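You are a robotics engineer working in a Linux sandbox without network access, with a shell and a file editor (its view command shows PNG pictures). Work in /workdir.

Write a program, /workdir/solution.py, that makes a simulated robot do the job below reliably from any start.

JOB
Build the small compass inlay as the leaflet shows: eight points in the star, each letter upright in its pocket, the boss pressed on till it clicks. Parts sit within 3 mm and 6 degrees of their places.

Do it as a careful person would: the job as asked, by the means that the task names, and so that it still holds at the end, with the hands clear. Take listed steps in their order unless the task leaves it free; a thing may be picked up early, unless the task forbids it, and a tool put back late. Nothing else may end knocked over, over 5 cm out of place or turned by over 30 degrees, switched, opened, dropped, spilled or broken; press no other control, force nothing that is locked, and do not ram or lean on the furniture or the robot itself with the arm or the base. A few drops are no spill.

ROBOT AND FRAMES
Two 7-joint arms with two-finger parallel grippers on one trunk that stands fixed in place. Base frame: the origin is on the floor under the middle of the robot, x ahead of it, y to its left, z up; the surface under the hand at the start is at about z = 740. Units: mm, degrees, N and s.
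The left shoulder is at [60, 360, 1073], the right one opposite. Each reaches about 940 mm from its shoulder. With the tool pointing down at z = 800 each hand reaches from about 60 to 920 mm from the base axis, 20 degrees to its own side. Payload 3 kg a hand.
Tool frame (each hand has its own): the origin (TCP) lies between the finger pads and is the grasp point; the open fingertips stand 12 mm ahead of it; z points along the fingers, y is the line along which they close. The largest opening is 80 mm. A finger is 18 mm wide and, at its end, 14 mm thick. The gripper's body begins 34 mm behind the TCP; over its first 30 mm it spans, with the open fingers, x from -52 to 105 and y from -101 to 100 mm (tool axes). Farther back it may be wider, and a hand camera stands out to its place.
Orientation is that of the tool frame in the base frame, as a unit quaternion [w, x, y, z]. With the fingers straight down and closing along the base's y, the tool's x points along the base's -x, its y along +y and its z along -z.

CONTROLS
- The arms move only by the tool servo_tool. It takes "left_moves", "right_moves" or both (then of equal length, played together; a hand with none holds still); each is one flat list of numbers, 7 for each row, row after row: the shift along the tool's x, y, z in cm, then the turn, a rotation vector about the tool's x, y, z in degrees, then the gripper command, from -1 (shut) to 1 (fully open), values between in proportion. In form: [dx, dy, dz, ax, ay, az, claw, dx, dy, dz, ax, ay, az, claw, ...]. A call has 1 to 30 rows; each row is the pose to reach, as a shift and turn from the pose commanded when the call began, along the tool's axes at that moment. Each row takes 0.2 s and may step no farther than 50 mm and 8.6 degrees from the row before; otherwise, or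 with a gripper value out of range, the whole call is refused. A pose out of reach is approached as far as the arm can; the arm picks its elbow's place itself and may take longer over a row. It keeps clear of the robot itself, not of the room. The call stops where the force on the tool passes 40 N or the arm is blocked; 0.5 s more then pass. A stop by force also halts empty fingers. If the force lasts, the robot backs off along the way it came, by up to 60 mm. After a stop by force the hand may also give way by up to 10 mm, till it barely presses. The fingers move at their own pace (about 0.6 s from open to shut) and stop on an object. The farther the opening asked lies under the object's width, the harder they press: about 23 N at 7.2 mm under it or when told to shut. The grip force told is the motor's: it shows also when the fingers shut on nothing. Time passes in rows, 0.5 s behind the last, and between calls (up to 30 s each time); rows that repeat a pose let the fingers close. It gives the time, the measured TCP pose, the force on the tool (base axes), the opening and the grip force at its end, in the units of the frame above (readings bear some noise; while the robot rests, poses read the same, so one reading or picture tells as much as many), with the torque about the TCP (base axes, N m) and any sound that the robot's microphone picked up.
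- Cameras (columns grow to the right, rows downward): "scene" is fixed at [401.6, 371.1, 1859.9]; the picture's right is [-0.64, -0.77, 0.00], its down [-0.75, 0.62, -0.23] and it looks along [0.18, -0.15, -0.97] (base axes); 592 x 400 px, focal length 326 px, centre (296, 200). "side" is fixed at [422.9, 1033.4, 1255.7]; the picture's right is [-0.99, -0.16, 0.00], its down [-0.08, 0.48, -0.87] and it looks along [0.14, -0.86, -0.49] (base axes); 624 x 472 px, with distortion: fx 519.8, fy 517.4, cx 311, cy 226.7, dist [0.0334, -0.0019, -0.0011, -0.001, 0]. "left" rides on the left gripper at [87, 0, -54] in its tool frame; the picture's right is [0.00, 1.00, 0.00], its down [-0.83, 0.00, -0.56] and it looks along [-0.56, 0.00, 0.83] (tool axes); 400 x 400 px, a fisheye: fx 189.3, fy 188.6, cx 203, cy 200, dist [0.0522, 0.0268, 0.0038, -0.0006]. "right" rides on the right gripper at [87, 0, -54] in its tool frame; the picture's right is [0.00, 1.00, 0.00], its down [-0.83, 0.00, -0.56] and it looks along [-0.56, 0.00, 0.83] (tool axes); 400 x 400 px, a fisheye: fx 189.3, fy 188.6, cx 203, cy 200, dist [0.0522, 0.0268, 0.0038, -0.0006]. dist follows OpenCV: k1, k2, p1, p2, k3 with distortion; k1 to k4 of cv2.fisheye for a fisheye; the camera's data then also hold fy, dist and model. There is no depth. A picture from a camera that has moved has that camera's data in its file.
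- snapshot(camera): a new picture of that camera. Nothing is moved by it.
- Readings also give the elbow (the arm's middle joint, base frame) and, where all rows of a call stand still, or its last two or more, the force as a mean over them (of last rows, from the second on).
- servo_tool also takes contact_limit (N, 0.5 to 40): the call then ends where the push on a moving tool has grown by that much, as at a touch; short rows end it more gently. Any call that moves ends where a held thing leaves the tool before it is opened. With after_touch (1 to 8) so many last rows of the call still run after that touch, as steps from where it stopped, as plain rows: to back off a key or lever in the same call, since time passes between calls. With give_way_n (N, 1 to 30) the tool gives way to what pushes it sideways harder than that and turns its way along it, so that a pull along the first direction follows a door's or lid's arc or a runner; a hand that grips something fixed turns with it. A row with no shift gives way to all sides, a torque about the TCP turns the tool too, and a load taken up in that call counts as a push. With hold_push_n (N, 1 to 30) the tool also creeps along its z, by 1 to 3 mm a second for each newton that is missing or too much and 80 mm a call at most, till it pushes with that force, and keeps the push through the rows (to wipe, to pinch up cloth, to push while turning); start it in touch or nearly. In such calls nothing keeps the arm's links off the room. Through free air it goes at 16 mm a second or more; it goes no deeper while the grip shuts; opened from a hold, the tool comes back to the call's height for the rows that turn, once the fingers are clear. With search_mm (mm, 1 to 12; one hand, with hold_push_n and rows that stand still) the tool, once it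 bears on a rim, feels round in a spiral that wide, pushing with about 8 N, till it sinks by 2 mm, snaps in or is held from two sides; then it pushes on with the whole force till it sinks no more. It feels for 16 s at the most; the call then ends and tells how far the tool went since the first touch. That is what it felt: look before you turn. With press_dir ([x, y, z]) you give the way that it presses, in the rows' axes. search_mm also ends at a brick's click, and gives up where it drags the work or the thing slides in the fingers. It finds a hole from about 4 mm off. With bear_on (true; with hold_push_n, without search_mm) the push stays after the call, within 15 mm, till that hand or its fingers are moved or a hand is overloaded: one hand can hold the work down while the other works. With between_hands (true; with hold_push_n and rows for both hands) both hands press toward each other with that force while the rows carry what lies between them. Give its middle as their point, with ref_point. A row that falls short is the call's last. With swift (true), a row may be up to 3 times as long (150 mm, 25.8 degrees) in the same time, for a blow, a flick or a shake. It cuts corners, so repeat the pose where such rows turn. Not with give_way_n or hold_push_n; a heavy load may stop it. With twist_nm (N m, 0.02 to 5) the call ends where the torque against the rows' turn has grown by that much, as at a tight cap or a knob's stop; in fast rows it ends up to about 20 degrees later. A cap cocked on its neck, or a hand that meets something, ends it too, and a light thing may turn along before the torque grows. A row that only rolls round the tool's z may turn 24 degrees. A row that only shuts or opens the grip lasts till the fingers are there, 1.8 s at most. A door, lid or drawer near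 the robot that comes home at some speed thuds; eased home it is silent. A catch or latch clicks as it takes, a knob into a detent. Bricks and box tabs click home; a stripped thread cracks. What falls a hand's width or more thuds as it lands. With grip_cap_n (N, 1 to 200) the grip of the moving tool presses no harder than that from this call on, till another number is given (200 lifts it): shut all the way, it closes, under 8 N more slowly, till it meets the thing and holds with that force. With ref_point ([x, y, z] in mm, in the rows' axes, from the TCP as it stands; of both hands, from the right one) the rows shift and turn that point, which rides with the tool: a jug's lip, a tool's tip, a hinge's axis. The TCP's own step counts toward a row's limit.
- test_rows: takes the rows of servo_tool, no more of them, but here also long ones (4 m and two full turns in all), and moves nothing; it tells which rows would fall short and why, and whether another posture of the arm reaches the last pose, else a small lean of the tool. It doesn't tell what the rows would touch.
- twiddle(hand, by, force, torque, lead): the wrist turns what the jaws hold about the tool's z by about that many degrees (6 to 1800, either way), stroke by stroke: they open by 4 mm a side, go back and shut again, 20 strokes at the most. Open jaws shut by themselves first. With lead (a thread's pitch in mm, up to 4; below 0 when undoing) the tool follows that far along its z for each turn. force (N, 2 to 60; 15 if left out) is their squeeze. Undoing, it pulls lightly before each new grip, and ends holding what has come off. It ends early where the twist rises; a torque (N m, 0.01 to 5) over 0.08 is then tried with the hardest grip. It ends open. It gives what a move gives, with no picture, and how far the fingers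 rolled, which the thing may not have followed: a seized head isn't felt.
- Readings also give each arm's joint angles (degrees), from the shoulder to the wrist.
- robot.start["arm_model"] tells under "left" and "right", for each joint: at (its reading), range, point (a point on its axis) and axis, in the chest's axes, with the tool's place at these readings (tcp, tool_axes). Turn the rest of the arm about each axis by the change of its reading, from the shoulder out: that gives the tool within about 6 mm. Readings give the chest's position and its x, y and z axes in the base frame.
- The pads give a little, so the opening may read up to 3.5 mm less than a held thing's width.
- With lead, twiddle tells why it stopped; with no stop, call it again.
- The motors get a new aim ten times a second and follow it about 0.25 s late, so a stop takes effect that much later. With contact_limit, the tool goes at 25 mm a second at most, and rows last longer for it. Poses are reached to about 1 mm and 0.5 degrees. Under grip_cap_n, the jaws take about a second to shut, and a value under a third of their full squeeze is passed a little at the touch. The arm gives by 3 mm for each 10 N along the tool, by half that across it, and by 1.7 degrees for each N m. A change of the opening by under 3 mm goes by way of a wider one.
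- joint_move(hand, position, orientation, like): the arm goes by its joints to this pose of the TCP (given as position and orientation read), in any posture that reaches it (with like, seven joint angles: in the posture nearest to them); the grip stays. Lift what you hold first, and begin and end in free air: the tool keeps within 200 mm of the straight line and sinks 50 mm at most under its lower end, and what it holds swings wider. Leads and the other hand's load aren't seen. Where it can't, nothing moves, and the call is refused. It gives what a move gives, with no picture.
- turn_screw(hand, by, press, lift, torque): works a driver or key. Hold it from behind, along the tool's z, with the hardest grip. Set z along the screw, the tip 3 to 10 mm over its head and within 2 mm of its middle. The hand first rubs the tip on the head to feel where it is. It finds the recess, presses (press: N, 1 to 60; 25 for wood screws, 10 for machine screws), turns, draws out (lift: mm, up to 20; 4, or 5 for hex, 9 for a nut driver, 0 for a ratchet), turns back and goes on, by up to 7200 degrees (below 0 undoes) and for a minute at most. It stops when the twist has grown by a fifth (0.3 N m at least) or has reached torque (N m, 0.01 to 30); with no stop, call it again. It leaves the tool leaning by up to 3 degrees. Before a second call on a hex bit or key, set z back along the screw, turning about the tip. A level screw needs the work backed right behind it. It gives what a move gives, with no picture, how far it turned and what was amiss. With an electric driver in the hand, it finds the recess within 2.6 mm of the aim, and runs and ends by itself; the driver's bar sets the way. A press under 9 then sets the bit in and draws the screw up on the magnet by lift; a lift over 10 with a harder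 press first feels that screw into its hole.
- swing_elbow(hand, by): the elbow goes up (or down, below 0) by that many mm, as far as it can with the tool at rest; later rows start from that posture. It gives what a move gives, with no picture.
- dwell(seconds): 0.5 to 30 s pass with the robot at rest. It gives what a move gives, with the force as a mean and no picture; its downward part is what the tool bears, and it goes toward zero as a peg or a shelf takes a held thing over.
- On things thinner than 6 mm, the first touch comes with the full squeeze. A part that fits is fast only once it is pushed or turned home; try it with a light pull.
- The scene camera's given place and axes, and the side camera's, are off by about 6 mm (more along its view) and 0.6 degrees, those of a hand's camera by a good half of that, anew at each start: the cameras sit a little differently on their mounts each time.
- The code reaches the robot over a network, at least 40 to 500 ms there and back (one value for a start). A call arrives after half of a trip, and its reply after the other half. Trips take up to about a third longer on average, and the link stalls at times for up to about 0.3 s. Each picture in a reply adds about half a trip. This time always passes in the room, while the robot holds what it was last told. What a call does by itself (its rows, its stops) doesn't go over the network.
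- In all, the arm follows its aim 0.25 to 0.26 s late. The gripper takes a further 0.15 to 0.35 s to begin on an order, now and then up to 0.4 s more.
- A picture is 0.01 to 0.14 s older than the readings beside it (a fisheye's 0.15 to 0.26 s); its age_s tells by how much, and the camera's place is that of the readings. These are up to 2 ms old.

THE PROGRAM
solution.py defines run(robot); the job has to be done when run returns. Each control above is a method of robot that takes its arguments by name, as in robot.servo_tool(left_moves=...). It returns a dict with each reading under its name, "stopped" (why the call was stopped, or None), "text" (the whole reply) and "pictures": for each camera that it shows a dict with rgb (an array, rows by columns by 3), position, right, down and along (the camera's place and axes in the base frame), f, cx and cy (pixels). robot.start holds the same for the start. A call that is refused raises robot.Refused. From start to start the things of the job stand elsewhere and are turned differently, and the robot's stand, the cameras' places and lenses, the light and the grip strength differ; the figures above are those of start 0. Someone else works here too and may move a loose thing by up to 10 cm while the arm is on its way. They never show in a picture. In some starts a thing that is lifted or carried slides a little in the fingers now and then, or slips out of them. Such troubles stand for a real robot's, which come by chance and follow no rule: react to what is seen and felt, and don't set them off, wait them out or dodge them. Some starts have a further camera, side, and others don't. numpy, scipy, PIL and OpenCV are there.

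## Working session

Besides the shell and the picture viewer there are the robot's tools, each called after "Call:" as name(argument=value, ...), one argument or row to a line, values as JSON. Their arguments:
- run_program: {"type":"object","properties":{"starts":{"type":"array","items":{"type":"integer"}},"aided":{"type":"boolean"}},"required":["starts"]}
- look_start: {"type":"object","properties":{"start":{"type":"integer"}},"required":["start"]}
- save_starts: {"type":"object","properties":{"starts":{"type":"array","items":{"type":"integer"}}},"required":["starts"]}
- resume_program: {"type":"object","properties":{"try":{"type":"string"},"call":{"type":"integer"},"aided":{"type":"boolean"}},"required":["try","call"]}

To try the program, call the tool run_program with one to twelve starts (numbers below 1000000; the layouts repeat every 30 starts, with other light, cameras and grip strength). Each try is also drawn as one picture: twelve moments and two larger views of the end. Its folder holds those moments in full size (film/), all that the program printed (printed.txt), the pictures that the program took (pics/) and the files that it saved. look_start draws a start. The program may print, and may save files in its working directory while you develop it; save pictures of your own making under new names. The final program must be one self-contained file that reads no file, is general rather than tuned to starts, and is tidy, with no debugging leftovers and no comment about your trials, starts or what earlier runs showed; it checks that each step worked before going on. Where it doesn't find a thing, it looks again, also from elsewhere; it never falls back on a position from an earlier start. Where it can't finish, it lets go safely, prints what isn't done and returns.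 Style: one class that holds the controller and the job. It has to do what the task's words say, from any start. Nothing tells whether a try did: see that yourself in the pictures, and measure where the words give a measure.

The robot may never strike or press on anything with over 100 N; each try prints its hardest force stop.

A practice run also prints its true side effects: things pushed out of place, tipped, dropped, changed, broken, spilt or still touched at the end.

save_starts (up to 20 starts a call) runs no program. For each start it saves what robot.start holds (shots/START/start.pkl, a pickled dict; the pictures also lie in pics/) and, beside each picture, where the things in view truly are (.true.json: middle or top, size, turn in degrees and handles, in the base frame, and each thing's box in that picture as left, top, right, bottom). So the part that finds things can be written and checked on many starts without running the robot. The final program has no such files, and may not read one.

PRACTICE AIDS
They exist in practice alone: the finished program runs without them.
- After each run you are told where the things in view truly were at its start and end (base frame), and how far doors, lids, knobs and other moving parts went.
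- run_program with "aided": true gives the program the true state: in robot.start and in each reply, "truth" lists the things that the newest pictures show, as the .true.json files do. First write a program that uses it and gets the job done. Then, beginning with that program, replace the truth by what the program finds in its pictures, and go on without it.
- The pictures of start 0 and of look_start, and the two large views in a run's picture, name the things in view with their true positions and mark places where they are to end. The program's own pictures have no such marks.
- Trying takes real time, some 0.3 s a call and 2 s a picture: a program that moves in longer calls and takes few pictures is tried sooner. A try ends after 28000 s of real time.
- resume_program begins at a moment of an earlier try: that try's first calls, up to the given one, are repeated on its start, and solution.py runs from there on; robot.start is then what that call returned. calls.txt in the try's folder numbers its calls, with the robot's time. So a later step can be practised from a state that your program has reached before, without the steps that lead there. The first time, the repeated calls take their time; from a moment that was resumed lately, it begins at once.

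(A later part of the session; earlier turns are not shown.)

```bash
cd /workdir && ls && wc -l src/*.py && cat src/00_head.py src/10_models.py src/20_class.py
```

```text
R.pkl
an.py
ba1.py
base.py
build.py
cal.pkl
dev.py
ex1.py
ex2.py
ex3.py
ex4.py
ex5.py
ex6.py
exbase.py
mont.py
o1.txt
o2.txt
ov.py
pics
runs
sheet.py
shots
solution.py
src
start0
t1.py
t10.py
t11.py
t12.py
t13.py
t14.py
t15.py
t16.py
t17.py
t2.py
t3.py
t4.py
t5.py
t6.py
t7.py
t8.py
t9.py
truth.py
v
vis.py
   81 src/00_head.py
  201 src/10_models.py
   23 src/20_class.py
  181 src/30_vision.py
  105 src/35_find.py
  125 src/40_motion.py
  114 src/45_plan.py
   69 src/motion_dev.py
  899 total
"""Builds the compass inlay: cream points, orange points, letters, then the boss."""
import collections
import functools
import itertools
from types import SimpleNamespace

import cv2
import numpy as np
from scipy.ndimage import gaussian_filter1d
from scipy.optimize import least_squares
from scipy.spatial.transform import Rotation

HANDS = ("left", "right")
SIDE = {"left": 1.0, "right": -1.0}
UP = np.array([0.0, 0.0, 1.0])
DOWN = np.diag([-1.0, 1.0, -1.0])


def turn(axis, degrees):
    return Rotation.from_euler(axis, degrees, degrees=True).as_matrix()


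def rotation(vector):
    return Rotation.from_rotvec(vector, degrees=True).as_matrix()


def rotvec(matrix):
    return Rotation.from_matrix(matrix[:3, :3]).as_rotvec(degrees=True)


def wrap(degrees, period=360.0):
    return (degrees + period / 2) % period - period / 2


def frame(position, axes=np.eye(3)):
    pose = np.eye(4)
    pose[:3, :3], pose[:3, 3] = axes, position
    return pose


def level(position, yaw):
    return frame(position, turn("z", yaw))


def tool(position, yaw=0.0, lean=0.0):
    """Tool pose, fingers down; at yaw 0 the camera is on the robot's side, and a lean raises it."""
    return frame(position, turn("z", yaw) @ turn("y", lean) @ DOWN)


def shifted(pose, by):
    return frame(pose[:3, 3] + by, pose[:3, :3])


def at_height(pose, z):
    return shifted(pose, (z - pose[2, 3]) * UP)


def carry(pose, points):
    return points @ pose[:3, :3].T + pose[:3, 3]


def yaw_of(pose):
    return np.degrees(np.arctan2(-pose[0, 1], pose[1, 1]))


def tilt_of(pose):
    return np.degrees(np.arccos(np.clip(abs(pose[2, 2]), 0, 1)))


def heading(degrees):
    return np.array([np.cos(np.radians(degrees)), np.sin(np.radians(degrees)), 0.0])


def apart(first, second):
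    """The level distance between two poses."""
    return norm(first[:2, 3] - second[:2, 3])


inv = np.linalg.inv
norm = np.linalg.norm


Place = collections.namedtuple("Place", "name kind pose")
Grip = collections.namedtuple("Grip", "hand yaw lean skew depth")

# Arm and hand (mm, degrees).
UPPER_ARM, FOREARM, FOREARM_BEND, WRIST_OFFSET, HAND_LENGTH = 326.6, 392.8, 12.1, 88.0, 207.0
LONGEST_SPAN, WIDEST_ROLL = 716.0, 152.0
CAMERA_PLACE = np.array([86.6, 0.0, -53.8])
FINGERTIP = 12.3
GAMMA, PLAN_STEP = 1.75, 2.0

# The kit. A part's frame lies in its top face, y towards a point's tip or a letter's head.
# The panel's frame lies in its top face, y towards north.
PANEL_HEIGHT, RECESS, PEG_TOP = 25.0, 10.0, 19.0
STAR_TIP, STAR_NOTCH, POINT_RADIUS, POCKET_RADIUS = 103.45, 56.05, 51.8, 130.0
LEAFLET_WIDTH, LEAFLET_HEIGHT, LEAFLET_SLOPE = 420.0, 265.0, 54.0
POINTS, LETTERS = ("cream", "orange"), ("N", "E", "S", "W")
KINDS = POINTS + LETTERS + ("boss",)
PERIOD = dict.fromkeys(KINDS, 360) | {"N": 180, "S": 180, "boss": 1}
THICKNESS = dict.fromkeys(KINDS, 20.0) | {"boss": 14.0}
SQUARE = np.array([[1.0, 1.0], [-1.0, 1.0], [-1.0, -1.0], [1.0, -1.0]])
KITE = np.array([[0.0, 49.8], [-20.7, 0.0], [-5.0, -37.9], [5.0, -37.9], [20.7, 0.0]])


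def circle(radius, count, phase=0.0):
    angles = np.radians(phase + 360.0 * np.arange(count) / count)
    return np.column_stack([np.cos(angles), np.sin(angles)]) * np.reshape(radius, (-1, 1))


OUTLINE = {"panel": circle(173.2, 8, 22.5), "peg": circle(7.5, 8)} | dict.fromkeys(POINTS, KITE) | dict.fromkeys(LETTERS, 15.85 * SQUARE) | {"boss": circle(18.8, 32)}
TILE_BEVEL, STROKE_WIDTH, STROKE_HEIGHT = 1.5, 3.6, 0.7
STROKES = {
    "N": [[(-6.5, -9), (-6.5, 9), (6.5, -9), (6.5, 9)]],
    "E": [[(6.5, 9), (-6.5, 9), (-6.5, -9), (6.5, -9)], [(-6.5, 0), (4, 0)]],
    "S": [[(6.5, 6.3), (3.8, 9), (-3.8, 9), (-6.5, 6.3), (-6.5, 2.7), (-3.8, 0), (3.8, 0), (6.5, -2.7), (6.5, -6.3),
           (3.8, -9), (-3.8, -9), (-6.5, -6.3)]],
    "W": [[(-8.3, 9), (-4.3, -9), (0, 4.5), (4.3, -9), (8.3, 9)]],
}
# Colours relative to the table: the ground, and the letter or a point's right half.
COLOURS = {
    "cream": ((1.87, 1.67, 1.39), (0.53, 0.4, 0.31)),
    "orange": ((1.65, 0.97, 0.41), (0.94, 0.4, 0.28)),
    "N": ((1.07, 0.42, 0.3), (2.05, 1.85, 1.62)),
    "E": ((1.02, 0.92, 0.79), (2.05, 1.85, 1.62)),
    "S": ((0.4, 0.34, 0.28), (2.05, 1.85, 1.62)),
    "W": ((1.88, 1.7, 1.42), (0.55, 0.42, 0.31)),
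    "boss": ((1.11, 0.74, 0.17), (1.11, 0.74, 0.17)),
}


def lift(points, z):
    return np.column_stack([points, np.full(len(points), z)])


def corners(kind):
    return np.vstack([lift(OUTLINE[kind], 0.0), lift(OUTLINE[kind], -THICKNESS[kind])])


def box(xs, ys, zs):
    return np.array(list(itertools.product(xs, ys, zs)), float)


def grid(half, step):
    """Points of a square grid, as picture rows (y downwards) and columns."""
    ticks = np.arange(-round(half / step), round(half / step) + 1) * step
    return np.stack(np.meshgrid(ticks, -ticks), axis=-1)


def outside(polygon, points):
    """How far points lie outside a convex, counter-clockwise polygon (negative inside)."""
    sides = np.roll(polygon, -1, axis=0) - polygon
    normals = np.column_stack([sides[:, 1], -sides[:, 0]]) / norm(sides, axis=1)[:, None]
    return (points[..., :2] @ normals.T - np.sum(polygon * normals, axis=1)).max(axis=-1)


def bars(kind):
    """The rectangles that make up a letter."""
    for line in STROKES.get(kind, []):
        for start, end in zip(np.array(line, float), np.array(line[1:], float)):
            along = (end - start) / norm(end - start)
            half = np.array([norm(end - start) + STROKE_WIDTH, STROKE_WIDTH]) / 2
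            yield (start + end) / 2 + (SQUARE * half) @ np.array([along, [-along[1], along[0]]])


def marked(kind, points):
    """Whether points of a top face bear the second colour."""
    if kind not in STROKES:
        return points[..., 0] > 0
    return np.min([outside(bar, points) for bar in bars(kind)], axis=0) < 0


EDGE = np.dtype([(name, float, 3) for name in ("point", "along", "colour", "face", "other")] + [("sort", int)])
MARK, RIM, CONTOUR = range(3)


def line_edges(start, end, spacing, colour=(0, 0, 0), face=UP, other=UP, sort=MARK, margin=1.5):
    """Samples of a straight edge between two faces; colour is the step from its left to its right."""
    length = norm(end - start)
    count = max(1, round(length / spacing))
    margin = min(margin, length / 4)
    edges = np.zeros(count, EDGE)
    edges["along"] = (end - start) / length
    edges["point"] = start + edges["along"] * (margin + (np.arange(count)[:, None] + 0.5) / count * (length - 2 * margin))
    edges["colour"] = np.divide(colour, max(norm(colour), 1e-9))
    edges["face"], edges["other"], edges["sort"] = face, other, sort
    return edges


def loop_edges(polygon, z, spacing, colour, margin=1.5):
    points = lift(polygon, z)
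    return np.concatenate([line_edges(a, b, spacing, colour, margin=margin) for a, b in zip(points, np.roll(points, -1, 0))])


def prism_edges(outline, height, spacing):
    top, depth = lift(outline, 0.0), height * UP
    normals = np.cross(np.roll(top, -1, 0) - top, UP)
    normals /= norm(normals, axis=1)[:, None]
    edges = []
    for a, b, normal, before in zip(top, np.roll(top, -1, 0), normals, np.roll(normals, 1, 0)):
        edges += [line_edges(a, b, spacing, other=normal, sort=RIM),
                  line_edges(a - depth, b - depth, spacing, face=-UP, other=normal, sort=CONTOUR),
                  line_edges(a, a - depth, spacing, face=before, other=normal, sort=CONTOUR)]
    return np.concatenate(edges)


def part_edges(kind):
    edges = [prism_edges(OUTLINE[kind], THICKNESS[kind] - TILE_BEVEL * (kind in LETTERS), 2)]
    ground, second = np.array(COLOURS[kind])
    if kind in POINTS:
        edges.append(line_edges(np.array([0.0, -37, 0]), np.array([0.0, 42, 0]), 1.5, second - ground))
    for bar in bars(kind):
        sides = loop_edges(bar, STROKE_HEIGHT, 1.5, ground - second, margin=0.5)
        right = np.cross(sides["along"], UP)
        edges.append(sides[~marked(kind, sides["point"] + 0.3 * right) & ~marked(kind, sides["point"] + 1.5 * right)])
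    return np.concatenate(edges)


def panel_edges():
    star = circle(np.tile([STAR_TIP, STAR_NOTCH], 8), 16)
    pockets = [loop_edges(middle + 16.5 * SQUARE, 0, 4, (1, 0.3, 0), 3) for middle in circle(POCKET_RADIUS, 4)]
    return np.concatenate(pockets + [prism_edges(OUTLINE["panel"], PANEL_HEIGHT, 6),
                                     loop_edges(star, 0, 6, (1, 0.7, 0.3), 5),
                                     loop_edges(circle(106.95, 120), 0.2, 9, (0.6, 0.7, 0.8)),
                                     loop_edges(circle(110.45, 120), 0.2, 9, (-0.3, -0.8, -0.8)),
                                     loop_edges(circle(152.75, 120), 0.2, 9, (-1, -0.3, 0))])


EDGES = {kind: part_edges(kind) for kind in KINDS} | {"panel": panel_edges()}


@functools.cache
def template(kind, yaw):
    """A part's top face as it looks from above, softly focused, and the mask of its inside."""
    fine = 3
    points = lift(grid(PLAN_STEP * (round(OUTLINE[kind].max() / PLAN_STEP) + 4), PLAN_STEP / fine).reshape(-1, 2), 0)
    points = (points @ turn("z", yaw)).reshape(2 * [round(len(points) ** 0.5)] + [3])
    colours = np.array(COLOURS[kind], np.float32)[marked(kind, points).astype(int)]
    colours = cv2.GaussianBlur(colours ** GAMMA, None, 1.2 * fine) ** (1 / GAMMA)
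    inside = outside(OUTLINE[kind], points) < -1.5
    return colours[::fine, ::fine], inside[::fine, ::fine].astype(np.float32)


# How far a fit may stray from its guess: mm along, and degrees about, the thing's x, y and z.
FREE = (20, 20, 20, 20, 20, 20)
FLAT = (20, 20, 0.05, 0.02, 0.02, 20)

HELD = (20, 0.05, 20, 0.05, 20, 0.05)

# The steps of the leaflet; each place is a part's pose in the panel's frame.
ARMS = ("north", "north-east", "east", "south-east", "south", "south-west", "west", "north-west")
STEPS = [[Place(f"{ARMS[arm]} point", kind, level(RECESS * UP, -45 * arm) @ level([0, POINT_RADIUS, 0], 0))
          for arm in range(first, 8, 2)] for first, kind in enumerate(POINTS)]
STEPS += [[Place(f"letter {kind}", kind, level(POCKET_RADIUS * heading(90 - 90 * quarter) + RECESS * UP, 0))
           for quarter, kind in enumerate(LETTERS)],
          [Place("boss", "boss", level((RECESS + THICKNESS["boss"]) * UP, 0))]]
PLACES = [place for step in STEPS for place in step]

# Grips: the tool's yaws in a part's frame, the opening that reads when it is held, and the leans to choose from.
GRIP_YAWS = dict.fromkeys(POINTS, (67.5, 112.5, 247.5, 292.5)) | dict.fromkeys(LETTERS, (0, 90, 180, 270)) | {"boss": range(0, 360, 20)}
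GRIP_WIDTH = dict.fromkeys(POINTS, 37.8) | dict.fromkeys(LETTERS, 31.0) | {"boss": 37.1}
LEANS, SKEWS, GRIP_DEPTH = (0, -10, 10, 20, 28, 34, 40), (0, -10, 10, -20, 20, -30, 30), 12.0
HAND_SHELL = np.vstack([box((-42, 32), np.linspace(-101, 101, 11), (-34,)), box((-45, 45), (-101, 101), (-100,)),
                        box((70, 105), (-18, 18), (-36,))])
# How a part is brought to its place: how far outwards of it, and at what height above it it can first touch.
ENTRY = {"cream": (-3.0, 10.0), "orange": (2.0, 20.0), "boss": (0.0, 9.0)} | dict.fromkeys(LETTERS, (0.0, 10.0))


def grip_pose(yaw, lean, depth):
    """Tool pose in a part's frame, with the fingers' lowest corner this deep under its top."""
    pose = tool([0, 0, 0], yaw, lean)
    pad = carry(pose, (FINGERTIP - 4) * UP)
    return shifted(pose, -np.r_[pad[:2], fingertips(pose, 0)[:, 2].min() + depth])


def fingertips(pose, opening):
    across = opening / 2 + np.array([0, 7, 14])
    return carry(pose, box((-9, 0, 9), np.r_[-across, across], (FINGERTIP,)))


def opening_for(kind, skew):
    return (GRIP_WIDTH[kind] + 1) / np.cos(np.radians(skew)) + 18 * np.tan(np.radians(abs(skew))) + 10

class CompassInlay:
    def __init__(self, robot):
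        self.robot = robot
        self.reading = robot.start
        self.shoulder, self.nominal_mount, self.camera_offset = {}, {}, {}
        for hand in HANDS:
            picture, pose = robot.start["pictures"][hand], self.pose(hand)
            axes = Rotation.from_matrix(np.column_stack([picture["right"], picture["down"], picture["along"]]))
            self.shoulder[hand] = np.add(robot.start["chest position"], robot.start["arm_model"][hand]["point"][0])
            self.nominal_mount[hand] = frame(CAMERA_PLACE, pose[:3, :3].T @ axes.as_matrix())
            self.camera_offset[hand] = picture["position"] - carry(pose, CAMERA_PLACE)
        self.mount = dict(self.nominal_mount)
        self.aim = {hand: self.pose(hand) for hand in HANDS}
        self.opening = dict.fromkeys(HANDS, 80.0)
        self.table = 740.0
        self.panel = self.leaflet = self.held = self.last_seen = None
        self.parked, self.loose, self.seated, self.failures = set(), [], [], []

    def pose(self, hand):
        w, x, y, z = self.reading[hand + "_orientation"]
        return frame(self.reading[hand + "_position"], Rotation.from_quat([x, y, z, w]).as_matrix())
```

```bash
cd /workdir && cat src/30_vision.py src/35_find.py
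```

```text
    # ------------------------------------------------------------------ pictures

    def look(self, camera):
        return self.prepare(camera, self.robot.snapshot(camera=camera)["pictures"][camera])

    def prepare(self, camera, picture):
        """A picture with its camera's pose and a mask of the pixels that show the room."""
        axes = np.column_stack([picture["right"], picture["down"], picture["along"]])
        view = dict(picture, hand=camera, rgb=picture["rgb"].astype(np.float32),
                    pose=frame(picture["position"], Rotation.from_matrix(axes).as_matrix()))
        rows, columns = np.indices(view["rgb"].shape[:2])
        view["mask"] = np.ones(rows.shape, np.uint8)
        if camera in HANDS:
            view["tool"] = shifted(view["pose"], -self.camera_offset[camera]) @ inv(self.nominal_mount[camera])
            view["pose"] = view["tool"] @ self.mount[camera]
            view["mask"][np.hypot(columns - view["cx"], rows - view["cy"]) > 1.16 * view["f"]] = 0
            body = self.project(view, carry(view["tool"], box([28], np.linspace(-300, 300, 61), [-35])))
            view["mask"][rows > np.interp(columns, *body.T)] = 0
            half = self.reading[camera + "_width"] / 2
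            for side in (-1, 1):
                pad = box((-10.5, 10.5), (side * (half - 0.5), side * (half + 15)), (-11, 13))
                root = box((-12, 12), (side * (half + 2), side * (half + 29)), (-36,))
                self.hide(view, carry(view["tool"], pad))
                self.hide(view, carry(view["tool"], np.vstack([pad[::2], root])))
        view["mask"][[0, -1]] = view["mask"][:, [0, -1]] = 0
        shown = view["rgb"][view["mask"] > 0]
        greyness = shown.min(axis=1) / (shown.max(axis=1) + 5)
        view["rgb"] /= np.median(shown[greyness >= np.percentile(greyness, 85)], axis=0) + 1
        view["light"] = view["rgb"] ** GAMMA
        return view

    @staticmethod
    def project(view, points):
        local = (points - view["pose"][:3, 3]) @ view["pose"][:3, :3]
        flat, depth = local[..., :2], local[..., 2:]
        if view.get("model") == "fisheye":
            radius = norm(flat, axis=-1, keepdims=True) + 1e-9
            angle = np.minimum(np.arctan2(radius, depth), 1.6)
            flat = flat / radius * angle * np.polyval([*view["dist"][::-1], 1], angle ** 2)
        else:
            flat = flat / np.maximum(depth, 1.0)
            if "dist" in view:
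                flat = flat * (1 + view["dist"][0] * np.sum(flat ** 2, axis=-1, keepdims=True))
        return flat * (view["f"], view.get("fy", view["f"])) + (view["cx"] - 0.5, view["cy"] - 0.5)

    def hide(self, view, points, margin=1):
        """Masks the convex thing with these corners."""
        hull = cv2.convexHull(np.round(self.project(view, points)).astype(np.int32))
        cv2.fillConvexPoly(view["mask"], hull, 0)
        cv2.polylines(view["mask"], [hull], True, 0, 2 * margin)

    @staticmethod
    def sample(image, pixels, method=cv2.INTER_LINEAR):
        return cv2.remap(image, pixels.astype(np.float32), None, method)

    def flatten(self, view, pose, half, step):
        """The picture laid onto the x-y plane of a pose: points, colours and where they are valid."""
        points = grid(half, step) @ pose[:3, :2].T + pose[:3, 3]
        pixels = self.project(view, points)
        return points, self.sample(view["rgb"], pixels), self.sample(view["mask"], pixels, cv2.INTER_NEAREST) > 0

    # ------------------------------------------------------------------ fitting edges

    def visible_edges(self, view, edges, pose):
        sight = carry(inv(pose), view["pose"][:3, 3]) - edges["point"]
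        distance = norm(sight, axis=1)
        face, other = (np.sum(edges[name] * sight, axis=1) / distance for name in ("face", "other"))
        wide = np.minimum(face, other) * 20 * view["f"] / distance > 3
        shown = np.choose(edges["sort"], [face > 0.1, (face * other < 0) | wide, face * other < 0])
        pixels = self.project(view, carry(pose, edges["point"]))
        return edges[shown & (self.sample(view["mask"], pixels[None], cv2.INTER_NEAREST)[0] > 0)]

    def find_edges(self, view, edges, pose, reach):
        """For each edge sample, the nearby step of colour: its pixel, the edge's normal and the step's strength."""
        points = carry(pose, edges["point"])
        pixels = self.project(view, points)
        along = self.project(view, points + 0.1 * edges["along"] @ pose[:3, :3].T) - pixels
        along /= norm(along, axis=1)[:, None] + 1e-12
        normal = np.column_stack([-along[:, 1], along[:, 0]])
        offsets = np.arange(-reach - 2, reach + 2.01, 0.25)
        across = pixels[:, None] + normal[:, None] * offsets[:, None]
        profile = sum(self.sample(view["light"], across + shift * along[:, None], cv2.INTER_CUBIC) for shift in (-1, 0, 1)) / 3
        slope = 4 * gaussian_filter1d(profile, 2.0, axis=1, order=1)
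        step = np.where(edges["colour"].any(axis=1)[:, None], np.einsum("nkc,nc->nk", slope, edges["colour"]), norm(slope, axis=2))
        peaks = (step >= np.roll(step, 1, 1)) & (step > np.roll(step, -1, 1)) & (abs(offsets) <= reach)
        merit = np.where(peaks, np.sqrt(np.maximum(step, 0)) * np.exp(-0.5 * (offsets / reach) ** 2), 0)
        best, row = np.clip(merit.argmax(axis=1), 1, len(offsets) - 2), np.arange(len(edges))
        before, peak, after = (step[row, best + k] for k in (-1, 0, 1))
        offset = offsets[best] + 0.125 * np.clip((before - after) / np.minimum(before - 2 * peak + after, -1e-9), -1, 1)
        return pixels + normal * offset[:, None], normal, np.where(merit[row, best] > 0, peak, 0)

    def fit(self, views, edges, guess, slack=FLAT, reaches=(6, 4, 3, 2, 1.5), anchor=None):
        """Pose of a model near the guess, and the share of its visible edges that the pictures bear out."""
        pose, anchor, support = guess, guess if anchor is None else anchor, 0.0
        nudges = [frame(d[:3], rotation(d[3:])) for d in 0.05 * np.eye(6)]
        for reach in reaches:
            found = []
            for view in views:
                shown = self.visible_edges(view, edges, pose)
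                if len(shown) >= 12:
                    found.append((view, shown["point"], *self.find_edges(view, shown, pose, reach)))
            if not found:
                return pose, 0.0
            strength = np.concatenate([entry[4] for entry in found])

            def misses(trial):
                return np.concatenate([np.sum((self.project(view, carry(trial, points)) - pixels) * normal, axis=1)
                                       for view, points, pixels, normal, _ in found])

            miss = misses(pose)
            slopes = np.column_stack([(misses(pose @ nudge) - miss) / 0.05 for nudge in nudges])
            stray = inv(anchor) @ pose
            stray, stiffness, change = np.r_[stray[:3, 3], rotvec(stray)], np.asarray(slack, float) ** -2, np.zeros(6)
            for scale in np.linspace(reach / 2, reach / 5, 5):
                weight = np.clip(strength / 0.15, 0, 1) / (1 + ((miss + slopes @ change) / scale) ** 2) ** 2
                change = -np.linalg.solve((slopes.T * weight) @ slopes + np.diag(stiffness),
                                          (slopes.T * weight) @ miss + stiffness * stray)
            pose = pose @ frame(change[:3], rotation(change[3:]))
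            support = float(np.mean((abs(miss + slopes @ change) < 0.8) * np.clip(strength / 0.05, 0, 1)))
        return pose, support

    # ------------------------------------------------------------------ the panel

    def spot_panel(self, views, z):
        """The panel's rough pose from its orange ring and the four pockets in it; north is left open."""
        step = 3.0
        total = seen = 0
        for view in views:
            points, colours, valid = self.flatten(view, level([680, 50, z], 0), 500, step)
            redness = (colours[..., 0] - colours[..., 1]) / (colours[..., 0] + colours[..., 1] + 0.1)
            total, seen = total + valid * np.clip((redness - 0.24) / 0.05, -1, 1), seen + valid
        orange = (total / np.maximum(seen, 1)).astype(np.float32)
        radius = norm(grid(190, step), axis=-1)
        ring, rest = abs(radius - 131) < 18, (abs(radius - 92) < 12) | (abs(radius - 173) < 15)
        score = cv2.filter2D(orange, -1, ring / ring.sum() - rest / rest.sum(), borderType=cv2.BORDER_CONSTANT) / 2
        middle = points.reshape(-1, 3)[score.argmax()]
        offset = points - middle
        band = (abs(norm(offset, axis=-1) - POCKET_RADIUS) < 13) * (1 - orange) * (seen > 0)
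        yaw = np.degrees(np.angle(np.sum(band * np.exp(4j * np.arctan2(offset[..., 1], offset[..., 0]))))) / 4
        return level(middle, yaw), float(score.max())

    def face_north(self, views, panel):
        """The panel's pose turned so that y points to the red pocket and the brass tab."""
        def evidence(pose):
            floor, tab = (carry(pose, lift(grid(half, 2).reshape(-1, 2) + (0, y), z))
                          for half, y, z in ((9, POCKET_RADIUS, -RECESS), (10, 175, -PANEL_HEIGHT / 2)))
            score = 0.0
            for points, channel in ((floor, 1), (tab, 2)):
                pixels = [self.project(view, points)[None] for view in views]
                colours = np.vstack([self.sample(view["rgb"], p)[self.sample(view["mask"], p, cv2.INTER_NEAREST) > 0]
                                     for view, p in zip(views, pixels)])
                if len(colours):
                    score += np.median((colours[:, 0] - colours[:, channel]) / (colours[:, 0] + colours[:, channel] + 0.1))
            return score

        return max((panel @ level([0, 0, 0], quarter) for quarter in (0, 90, 180, 270)), key=evidence)

    def fit_mount(self, hand, views, panel):
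        """Finds where the camera sits on the hand from several views of the panel; returns the misfit in pixels."""
        found = []
        for view in views:
            pose, support = self.fit([view], EDGES["panel"], panel, FREE, (12, 9, 6, 4, 3, 2, 1.5))
            shown = self.visible_edges(view, EDGES["panel"], pose)
            if support < 0.5:
                return panel, np.inf
            pixels, normal, strength = self.find_edges(view, shown, pose, 1.5)
            clear = strength > 0.08
            found.append((view, shown["point"][clear], pixels[clear], normal[clear]))

        def unpack(x):
            return self.nominal_mount[hand] @ frame(x[:3], rotation(x[3:6])), panel @ level([x[6], x[7], 0], x[8])

        def misses(x):
            mount, pose = unpack(x)
            return np.concatenate([np.sum((self.project(dict(view, pose=view["tool"] @ mount), carry(pose, points)) - pixels)
                                          * normal, axis=1) for view, points, pixels, normal in found])

        best = least_squares(misses, np.zeros(9), loss="soft_l1", f_scale=0.3)
        self.mount[hand], panel = unpack(best.x)
        return panel, float(np.percentile(abs(best.fun), 80))


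    # ------------------------------------------------------------------ the parts

    def plan_view(self, view, pose, half):
        points, colours, valid = self.flatten(view, pose, half, PLAN_STEP)
        return points, cv2.GaussianBlur(colours, None, 0.8), valid.astype(np.float32)

    @staticmethod
    def mismatch(colours, valid, kind, yaw):
        """For each spot of a plan view, how unlike it is to a part's top face at this yaw, and how much of that shows."""
        pattern, inside = template(kind, yaw)
        if kind == "boss":
            colours = colours * (norm(pattern[0, 0]) / (norm(colours, axis=2, keepdims=True) + 0.01)) ** 0.95

        def correlate(image, kernel):
            return np.abs(cv2.matchTemplate(image, kernel, cv2.TM_CCORR)) + 1e-2

        energy = np.sum(pattern ** 2, axis=2) * inside
        common = correlate(colours * valid[..., None], pattern * inside[..., None])
        power, own = correlate(np.sum(colours ** 2, axis=2) * valid, inside), correlate(valid, energy)
        spread = np.sum(np.var(pattern[inside > 0], axis=0)) * inside.sum() / energy.sum()
        unlike = 1 - common ** 2 / (power * own) + 0.02 * np.log(common / own) ** 2
        return unlike / max(spread, 0.025), own / energy.sum()

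    def unlikeness(self, view, kind, pose):
        """The mismatch between a picture and a part's top face at this pose; None if too little of it shows."""
        _, colours, valid = self.plan_view(view, pose, PLAN_STEP * (len(template(kind, 0)[1]) // 2))
        unlike, shown = self.mismatch(colours, valid, kind, 0)
        return unlike.item() if shown.item() > 0.5 else None

    def sightings(self, view, kind, middle, half, slack=FLAT, count=6):
        """Poses at which a picture shows this kind of part in a level square round the middle, each with its doubt."""
        border = len(template(kind, 0)[1]) // 2
        points, colours, valid = self.plan_view(view, level(middle, 0), half + border * PLAN_STEP)
        yaws = range(0, PERIOD[kind], 12)
        faults = np.array([unlike + np.maximum(3 * (0.9 - shown), 0)
                           for unlike, shown in (self.mismatch(colours, valid, kind, yaw) for yaw in yaws)])
        best, found = faults.min(axis=0), []
        for _ in range(count):
            row, column = np.unravel_index(best.argmin(), best.shape)
            if best[row, column] > 0.9:
                break
            guess = level(points[row + border, column + border], yaws[faults[:, row, column].argmin()])
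            pose, support = self.fit([view], EDGES[kind], guess, slack, (4, 3, 2, 1.5))
            unlike = self.unlikeness(view, kind, pose)
            if unlike is not None and support > 0.6 and unlike + 1 - support < 0.7:
                found.append(SimpleNamespace(kind=kind, pose=pose, doubt=unlike + 1 - support))
            cv2.circle(best, (int(column), int(row)), 10, 1.0, -1)
        return found

    def lacking(self, kind):
        """How many parts of this kind are neither in place nor known to lie about."""
        count = sum(place.kind == kind for place in self.open_places())
        return count - sum(part.kind == kind for part in self.loose + [self.held] if part)

    def on_table(self, part):
        return abs(part.pose[2, 3] - THICKNESS[part.kind] - self.table) < 0.5 and tilt_of(part.pose) < 0.5

    def lies_in(self, part, place, within):
        offset = inv(self.panel @ place.pose) @ part.pose
        return (part.kind == place.kind and norm(offset[:2, 3]) < within and abs(offset[2, 3]) < within + 2
                and tilt_of(offset) < 3 * within and abs(wrap(yaw_of(offset), PERIOD[part.kind])) < 2 * within)

    def take_stock(self, views, strays=False):
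        """Brings the list of loose parts up to date; strays may lie on the panel, and aslant."""
        def gone(part):
            near = [self.unlikeness(view, part.kind, part.pose) for view in views if apart(view["pose"], part.pose) < 200]
            return min((unlike for unlike in near if unlike is not None), default=0) > 0.8

        self.loose = [part for part in self.loose if not gone(part)]
        found = []
        for view, kind in itertools.product(views, filter(self.lacking, KINDS)):
            middle = np.r_[view["tool"][:2, 3], self.table + THICKNESS[kind]]
            found += [part for part in self.sightings(view, kind, middle, 300) if apart(part.pose, self.panel) > 172]
            if strays and apart(view["tool"], self.panel) < 350:
                middle = self.panel[:3, 3] + (THICKNESS[kind] - 5) * UP
                found += [part for part in self.sightings(view, kind, middle, 210, FREE, 8)
                          if -3 < part.pose[2, 3] - THICKNESS[kind] - self.table < 55 and apart(part.pose, self.panel) < 215
                          and not any(self.lies_in(part, place, 7) for place in self.seated)]
        for part in sorted(found, key=lambda part: part.doubt):
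            if (self.lacking(part.kind) > 0 and self.leaflet_gap(part.pose[None, :3, 3]) > 15
                    and min(norm(part.pose[:2, 3] - shoulder[:2]) for shoulder in self.shoulder.values()) < 960
                    and all(apart(part.pose, other.pose) > 25 for other in self.loose)):
                self.loose.append(part)

    def spot_leaflet(self, views):
        """The pose of the leaflet's lower edge, y pointing behind it: a long white border with bare table before it."""
        step, total, seen = 4.0, 0, 0
        for view in views:
            points, colours, valid = self.flatten(view, level([850, 50, self.table], 0), 600, step)
            red, blue = np.log(colours[..., 0] + 0.01), np.log(colours[..., 2] + 0.01)
            cues = np.dstack([np.clip(blue / 0.3, -2, 2), np.clip(2 - abs(red - blue) / 0.06, -1, 1)])
            total, seen = total + valid[..., None] * cues, seen + valid[..., None]
        cues, best = (total / np.maximum(seen, 1)).astype(np.float32), (-np.inf, None)
        for yaw in range(-140, -38, 2):
            x, y = np.moveaxis(grid(260, step) @ turn("z", yaw)[:2, :2], -1, 0)
            past = abs(x) - LEAFLET_WIDTH / 2
            border, behind, before, beside = (zone / zone.sum() for zone in (
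                (past < 0) & (abs(y - 6) < 6), (past < 0) & (abs(y - 20) < 20), (past < 0) & (abs(y + 14) < 10),
                (abs(past - 25) < 20) & (abs(y - 8) < 8)))
            kernel = np.dstack([border - before, before + 0.5 * beside - behind])
            score = cv2.matchTemplate(cues, kernel.astype(np.float32), cv2.TM_CCORR)
            middle = points[tuple(np.add(np.unravel_index(score.argmax(), score.shape), len(x) // 2))]
            best = max(best, (score.max(), level(middle, yaw)), key=lambda entry: entry[0])
        return best
```

```bash
cd /workdir && cat src/40_motion.py src/45_plan.py
```

```text
    # ------------------------------------------------------------------ moving

    def posture(self, hand, pose):
        """How far the wrist is from the shoulder at a tool pose, and how far the last joint is wound."""
        along, back = pose[:3, 2], -pose[:3, 0]
        wrist = flange = pose[:3, 3] - HAND_LENGTH * along - self.shoulder[hand]
        for _ in range(4):
            span = norm(wrist)
            cosine = (FOREARM ** 2 + span ** 2 - UPPER_ARM ** 2) / (2 * FOREARM * span)
            slope = np.arcsin(wrist[2] / span) - np.arccos(np.clip(cosine, -1, 1)) - np.radians(FOREARM_BEND)
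            forearm = np.cos(slope) * heading(np.degrees(np.arctan2(wrist[1], wrist[0]))) + np.sin(slope) * UP
            offset = forearm - (forearm @ along) * along
            offset /= norm(offset)
            wrist = flange - WRIST_OFFSET * offset
        roll = np.degrees(np.arctan2(np.cross(back, offset) @ along, back @ offset))
        return norm(wrist), wrap(SIDE[hand] * roll + 45) - 45

    def wound_yaw(self, hand, pose):
        """The tool's yaw, counted so that a change of it never passes the last joint's stop."""
        x, y = (pose[:3, 3] - self.shoulder[hand])[:2]
        middle = np.degrees(np.arctan2(y, x)) - 45 * SIDE[hand]
        return middle + wrap(yaw_of(pose) - middle)

    def between(self, hand, start, goal, step):
        yaws = [self.wound_yaw(hand, pose) for pose in (start, goal)]
        first, last = (turn("z", -yaw) @ pose[:3, :3] for yaw, pose in zip(yaws, (start, goal)))
        lean, shift = rotvec(last @ first.T), goal[:3, 3] - start[:3, 3]
        count = int(np.ceil(max(norm(shift) / step, np.hypot(yaws[1] - yaws[0], norm(lean)) / 7.5, 1)))
        return [frame(start[:3, 3] + t * shift, turn("z", yaws[0] + t * (yaws[1] - yaws[0])) @ rotation(t * lean) @ first)
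                for t in np.arange(1, count + 1) / count]

    def move(self, hand, *goals, step=45.0, rest=0, opening=None, **options):
        """Moves through the goals and tells whether the tool got there; raises if a held part gets away."""
        if opening is not None:
            self.opening[hand] = opening
        path = [self.aim[hand]]
        for goal in goals:
            path += self.between(hand, path[-1], goal, step)
        path = path[1:] + path[-1:] * rest
        while path:
            start = self.aim[hand]
            size = 30 if all(norm(rotvec(inv(start) @ pose)) < 165 for pose in path[:30]) else 21
            leg, path = path[:size], path[size:]
            rows = [float(value) for row in inv(start) @ np.array(leg)
                    for value in (*row[:3, 3] / 10, *rotvec(row), self.opening[hand] / 40 - 1)]
            self.reading = self.robot.servo_tool(**{hand + "_moves": rows}, **options)
            now = self.pose(hand)
            miss, twist = now[:3, 3] - leg[-1][:3, 3], rotvec(now @ inv(leg[-1]))
            arrived = not self.reading["stopped"] and norm(miss) < 8 and norm(twist) < 2.5
            trust = 0.3 if apart(start, now) < 60 else 0.8
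            self.aim[hand] = now
            if arrived and "hold_push_n" not in options:
                self.aim[hand] = frame(leg[-1][:3, 3] + trust * miss, rotation(0.3 * twist) @ leg[-1][:3, :3])
            if self.held and self.held.hand == hand and self.reading[hand + "_width"] < self.held.width - 8:
                kind, self.held, self.last_seen = self.held.kind, None, now
                raise RuntimeError(f"the {kind} part left the fingers")
            if not arrived:
                return False
        return True

    def fail(self, hand, pose, why):
        """Gives up the present attempt; later plans shy away from this pose."""
        self.failures.append((hand, pose))
        raise RuntimeError(why)

    def settle(self, hand, goal, within=0.8):
        for _ in range(3):
            if not self.move(hand, goal, step=15, rest=1):
                self.fail(hand, goal, "the hand was held up")
            if norm((self.pose(hand) - goal)[:3, 3]) < within:
                break

    def touch(self, hand, goal, force=3.0, step=1.5):
        """Creeps towards the goal and tells whether something stopped the tool."""
        self.move(hand, goal, step=step, contact_limit=force)
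        return bool(self.reading["stopped"])

    def push(self, hand, force, **options):
        down = self.aim[hand][:3, :3].T @ -UP
        self.move(hand, self.aim[hand], rest=3, hold_push_n=force, press_dir=down.tolist(), **options)

    def inwards(self, hand, pose, distance):
        """The pose drawn this far towards the hand's shoulder."""
        outwards = np.r_[pose[:2, 3] - self.shoulder[hand][:2], 0]
        return shifted(pose, -distance * outwards / norm(outwards))

    def travel(self, hand, goal, opening=None):
        """Goes to the goal above all parts, drawing back where the straight way would overreach or graze the leaflet."""
        for other in set(HANDS) - {hand} - self.parked:
            self.park(other)
        self.parked.discard(hand)
        self.route(hand, goal, opening)

    def route(self, hand, goal, opening):
        start, end = (at_height(pose, max(pose[2, 3], self.table + 80)) for pose in (self.aim[hand], goal))

        def way(backs):
            return [start, self.inwards(hand, start, backs[0]), self.inwards(hand, end, backs[1]), end]

        def trouble(backs):
            poses = [pose for pair in itertools.pairwise(way(backs)) for pose in self.between(hand, *pair, 40)]
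            return (max(max(self.posture(hand, pose)[0] for pose in poses) - LONGEST_SPAN + 4, 0)
                    + max(25 - self.leaflet_gap(np.vstack([carry(pose, HAND_SHELL) for pose in poses])), 0) + sum(backs) / 100)

        backs = (0, 0) if trouble((0, 0)) == 0 else min(itertools.product((0, 50, 120), repeat=2), key=trouble)
        stops = [pose for before, pose in itertools.pairwise([self.aim[hand], *way(backs), goal]) if not np.allclose(before, pose)]
        if not self.move(hand, *stops, step=25 if self.held else 45, rest=4, opening=opening):
            self.fail(hand, goal, "the hand did not get through")

    def park(self, hand):
        self.route(hand, tool([380, 480 * SIDE[hand], self.table + 280]), None)
        self.parked.add(hand)

    def overlook(self, hand, spot, height, yaw=0.0, lean=0.0):
        """A picture from above a spot, or from as near to it as is easy; the yaw counts from the arm's direction."""
        x, y = np.subtract(spot[:2], self.shoulder[hand][:2])
        pose = tool([spot[0], spot[1], self.table + height], np.degrees(np.arctan2(y, x)) + yaw, lean)
        pose = self.inwards(hand, pose, np.hypot(x, y) - np.clip(np.hypot(x, y), 340, 760))
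        pose = self.inwards(hand, pose, max(30 - self.leaflet_gap(carry(pose, HAND_SHELL)), 0) * 1.5)
        self.travel(hand, pose, None if self.held else 80)
        return self.look(hand)

    def nearer_hand(self, pose):
        return self.held.hand if self.held else min(HANDS, key=lambda hand: norm(pose[:2, 3] - self.shoulder[hand][:2]))

    # ------------------------------------------------------------------ planning

    def leaflet_gap(self, points):
        if self.leaflet is None:
            return np.inf
        x, y, z = carry(inv(self.leaflet), points).T
        before = z * np.cos(np.radians(LEAFLET_SLOPE)) - y * np.sin(np.radians(LEAFLET_SLOPE))
        return np.max([before, abs(x) - LEAFLET_WIDTH / 2, z - LEAFLET_HEIGHT], axis=0).min()

    def obstacles(self, spot, without=None):
        """Outline, level pose and top height of each thing on the table near a pose."""
        things = [(part.kind, part.pose) for part in self.loose if part is not without]
        things += [(place.kind, self.panel @ place.pose) for place in self.seated]
        near = [(OUTLINE[kind], pose, carry(pose, corners(kind))[:, 2].max() + 20 - THICKNESS[kind])
                for kind, pose in things if apart(pose, spot) < 190]
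        near += [(OUTLINE["panel"], self.panel, self.panel[2, 3]), (OUTLINE["peg"], self.panel, self.panel[2, 3] + PEG_TOP)]
        return [(outline, inv(level(pose[:3, 3], yaw_of(pose))), top) for outline, pose, top in near]

    def headroom(self, points, obstacles, margin):
        """How far each of these points can sink before it meets something."""
        ground = np.full(len(points), self.table)
        for outline, inverse, top in obstacles:
            ground = np.where(outside(outline, carry(inverse, points)) < margin, np.maximum(ground, top), ground)
        return points[:, 2] - ground

    def strain(self, hand, pose):
        """How unwelcome a tool pose is: near the arm's limits or the leaflet, or like one that has failed."""
        span, roll = self.posture(hand, pose)
        if span > LONGEST_SPAN or abs(roll + 45) > WIDEST_ROLL:
            return np.inf
        failed = sum(other == hand and apart(pose, bad) < 45 and norm(rotvec(inv(bad) @ pose)) < 15 for other, bad in self.failures)
        return (max(span - 698, 0, 270 - span) / 9 + max(abs(roll + 45) - 110, 0) / 30 + 2 * failed
                + max(25 - self.leaflet_gap(carry(pose, HAND_SHELL)), 0) / 2)

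    def grips(self, kind, pose, drop, without=None, skews=(0,)):
        """Cost and Grip for each way to hold a part at a pose, or this far above it."""
        obstacles, ways = self.obstacles(pose, without), {}
        for hand in HANDS:
            distance = norm(pose[:2, 3] - self.shoulder[hand][:2])
            leans = LEANS if distance > 760 or drop > 0 else LEANS[:3]
            for yaw, lean, skew in itertools.product(GRIP_YAWS[kind], leans, skews if distance > 790 else (0,)):
                level_with_top = pose @ grip_pose(yaw + skew, lean, 0)
                cost = self.strain(hand, shifted(level_with_top, -8 * UP)) + (lean / 25) ** 2 + abs(skew) / 8
                if cost < np.inf:
                    tips = fingertips(level_with_top, opening_for(kind, skew) - 4 * (drop > 0))
                    depth = min(self.headroom(tips, obstacles, 2.0).min() + drop, GRIP_DEPTH + abs(lean) / 10)
                    shell = self.headroom(carry(level_with_top, HAND_SHELL), obstacles, 8.0).min() - depth + max(drop, 0)
                    cost += max(4 - shell, 0) / 2
                    ways[hand, yaw, lean] = min(ways.get((hand, yaw, lean), (np.inf,)), (cost, Grip(hand, yaw, lean, skew, depth)))
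        return ways

    @staticmethod
    def pair(taking, leaving):
        """The cheapest Grip that serves at both ends of a carry, with its cost."""
        best = (np.inf, None)
        for key in sorted(taking.keys() & leaving.keys()):
            (first, grip), (second, other) = taking[key], leaving[key]
            depth = min(grip.depth, other.depth)
            bite = depth - 9 * np.sin(np.radians(abs(grip.lean)))
            cost = first + second + 0.15 * max(10 - bite, 0) + 2 * max(5.5 - bite, 0)
            if cost < best[0]:
                best = (cost, grip._replace(depth=max(depth, 5.0)))
        return best

    def seats(self, place):
        """The poses in which a part is right in this place, each with its grips."""
        turns = range(0, 360, max(PERIOD[place.kind], 90))
        poses = [place._replace(pose=place.pose @ level([0, 0, 0], yaw)) for yaw in turns]
        return [(turned, self.grips(place.kind, self.panel @ turned.pose, -2.0 if place.kind == "boss" else 6.5)) for turned in poses]

    def free_spots(self, kind, without=None):
        """Poses on bare table round the panel at which a part can be set down."""
        reach = np.abs(OUTLINE[kind]).max()
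        spots = self.panel[:2, 3] + np.vstack([circle(205 + reach, 20), circle(265 + reach, 20, 9)])
        for x, y in spots[(spots[:, 0] > 420) & (spots[:, 0] < 780) & (abs(spots[:, 1]) < 420)]:
            spot = level([x, y, self.table + THICKNESS[kind]], 0)
            around = carry(spot, lift(np.vstack([circle(radius, 16) for radius in (5, 25, reach + 15)]), 0))
            if (self.leaflet_gap(around) > 50 and all(apart(spot, bad) > 45 for _, bad in self.failures)
                    and self.headroom(around, self.obstacles(spot, without), 8.0).min() > THICKNESS[kind] - 1):
                yield spot

    def plan(self, places, hand):
        """The next carry: a part, its Grip, and its place or else a pose on the table from which it can go on."""
        seats = [seat for place in places for seat in self.seats(place)]
        parts = [part for part in self.loose if any(part.kind == place.kind for place in places)]
        best = (np.inf, None, None, None)
        for part in filter(self.on_table, parts):
            taking = self.grips(part.kind, part.pose, -2.5, part)
            for place, leaving in seats:
                cost, grip = self.pair(taking, leaving) if place.kind == part.kind else (np.inf, None)
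                if grip:
                    cost += apart(part.pose, self.panel @ place.pose) / 1000 + 0.3 * (grip.hand != hand)
                    best = min(best, (cost, part, grip, place), key=lambda plan: plan[0])
        strays = [part for part in parts if not self.on_table(part)]
        if best[0] < 3.5 and not strays:
            return best[1:]
        if strays:
            parts, best = strays, (np.inf, None, None, None)
        for part in parts:
            taking = self.grips(part.kind, part.pose, -2.5, part, SKEWS if part.kind != "boss" else (0,))
            spots = sorted(self.free_spots(part.kind, part), key=lambda spot: apart(spot, part.pose) + 3 * max(
                max(norm(spot[:2, 3] - shoulder[:2]) for shoulder in self.shoulder.values()) - 740, 0) * (part.kind in LETTERS))
            for spot, yaw in itertools.product(spots[:4], range(0, PERIOD[part.kind], 45)):
                rest = spot @ level([0, 0, 0], yaw)
                first, grip = self.pair(taking, self.grips(part.kind, rest, 0.01, part))
                again = self.grips(part.kind, rest, -2.5, part)
                second = min(self.pair(again, leaving)[0] for place, leaving in seats if place.kind == part.kind)
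                if grip:
                    cost = first + min(second, 20) + 2 + apart(part.pose, rest) / 1000
                    best = min(best, (cost, part, grip, rest), key=lambda plan: plan[0])
        if best[1] is None:
            raise RuntimeError("no part of this step is within reach")
        return best[1:]
```

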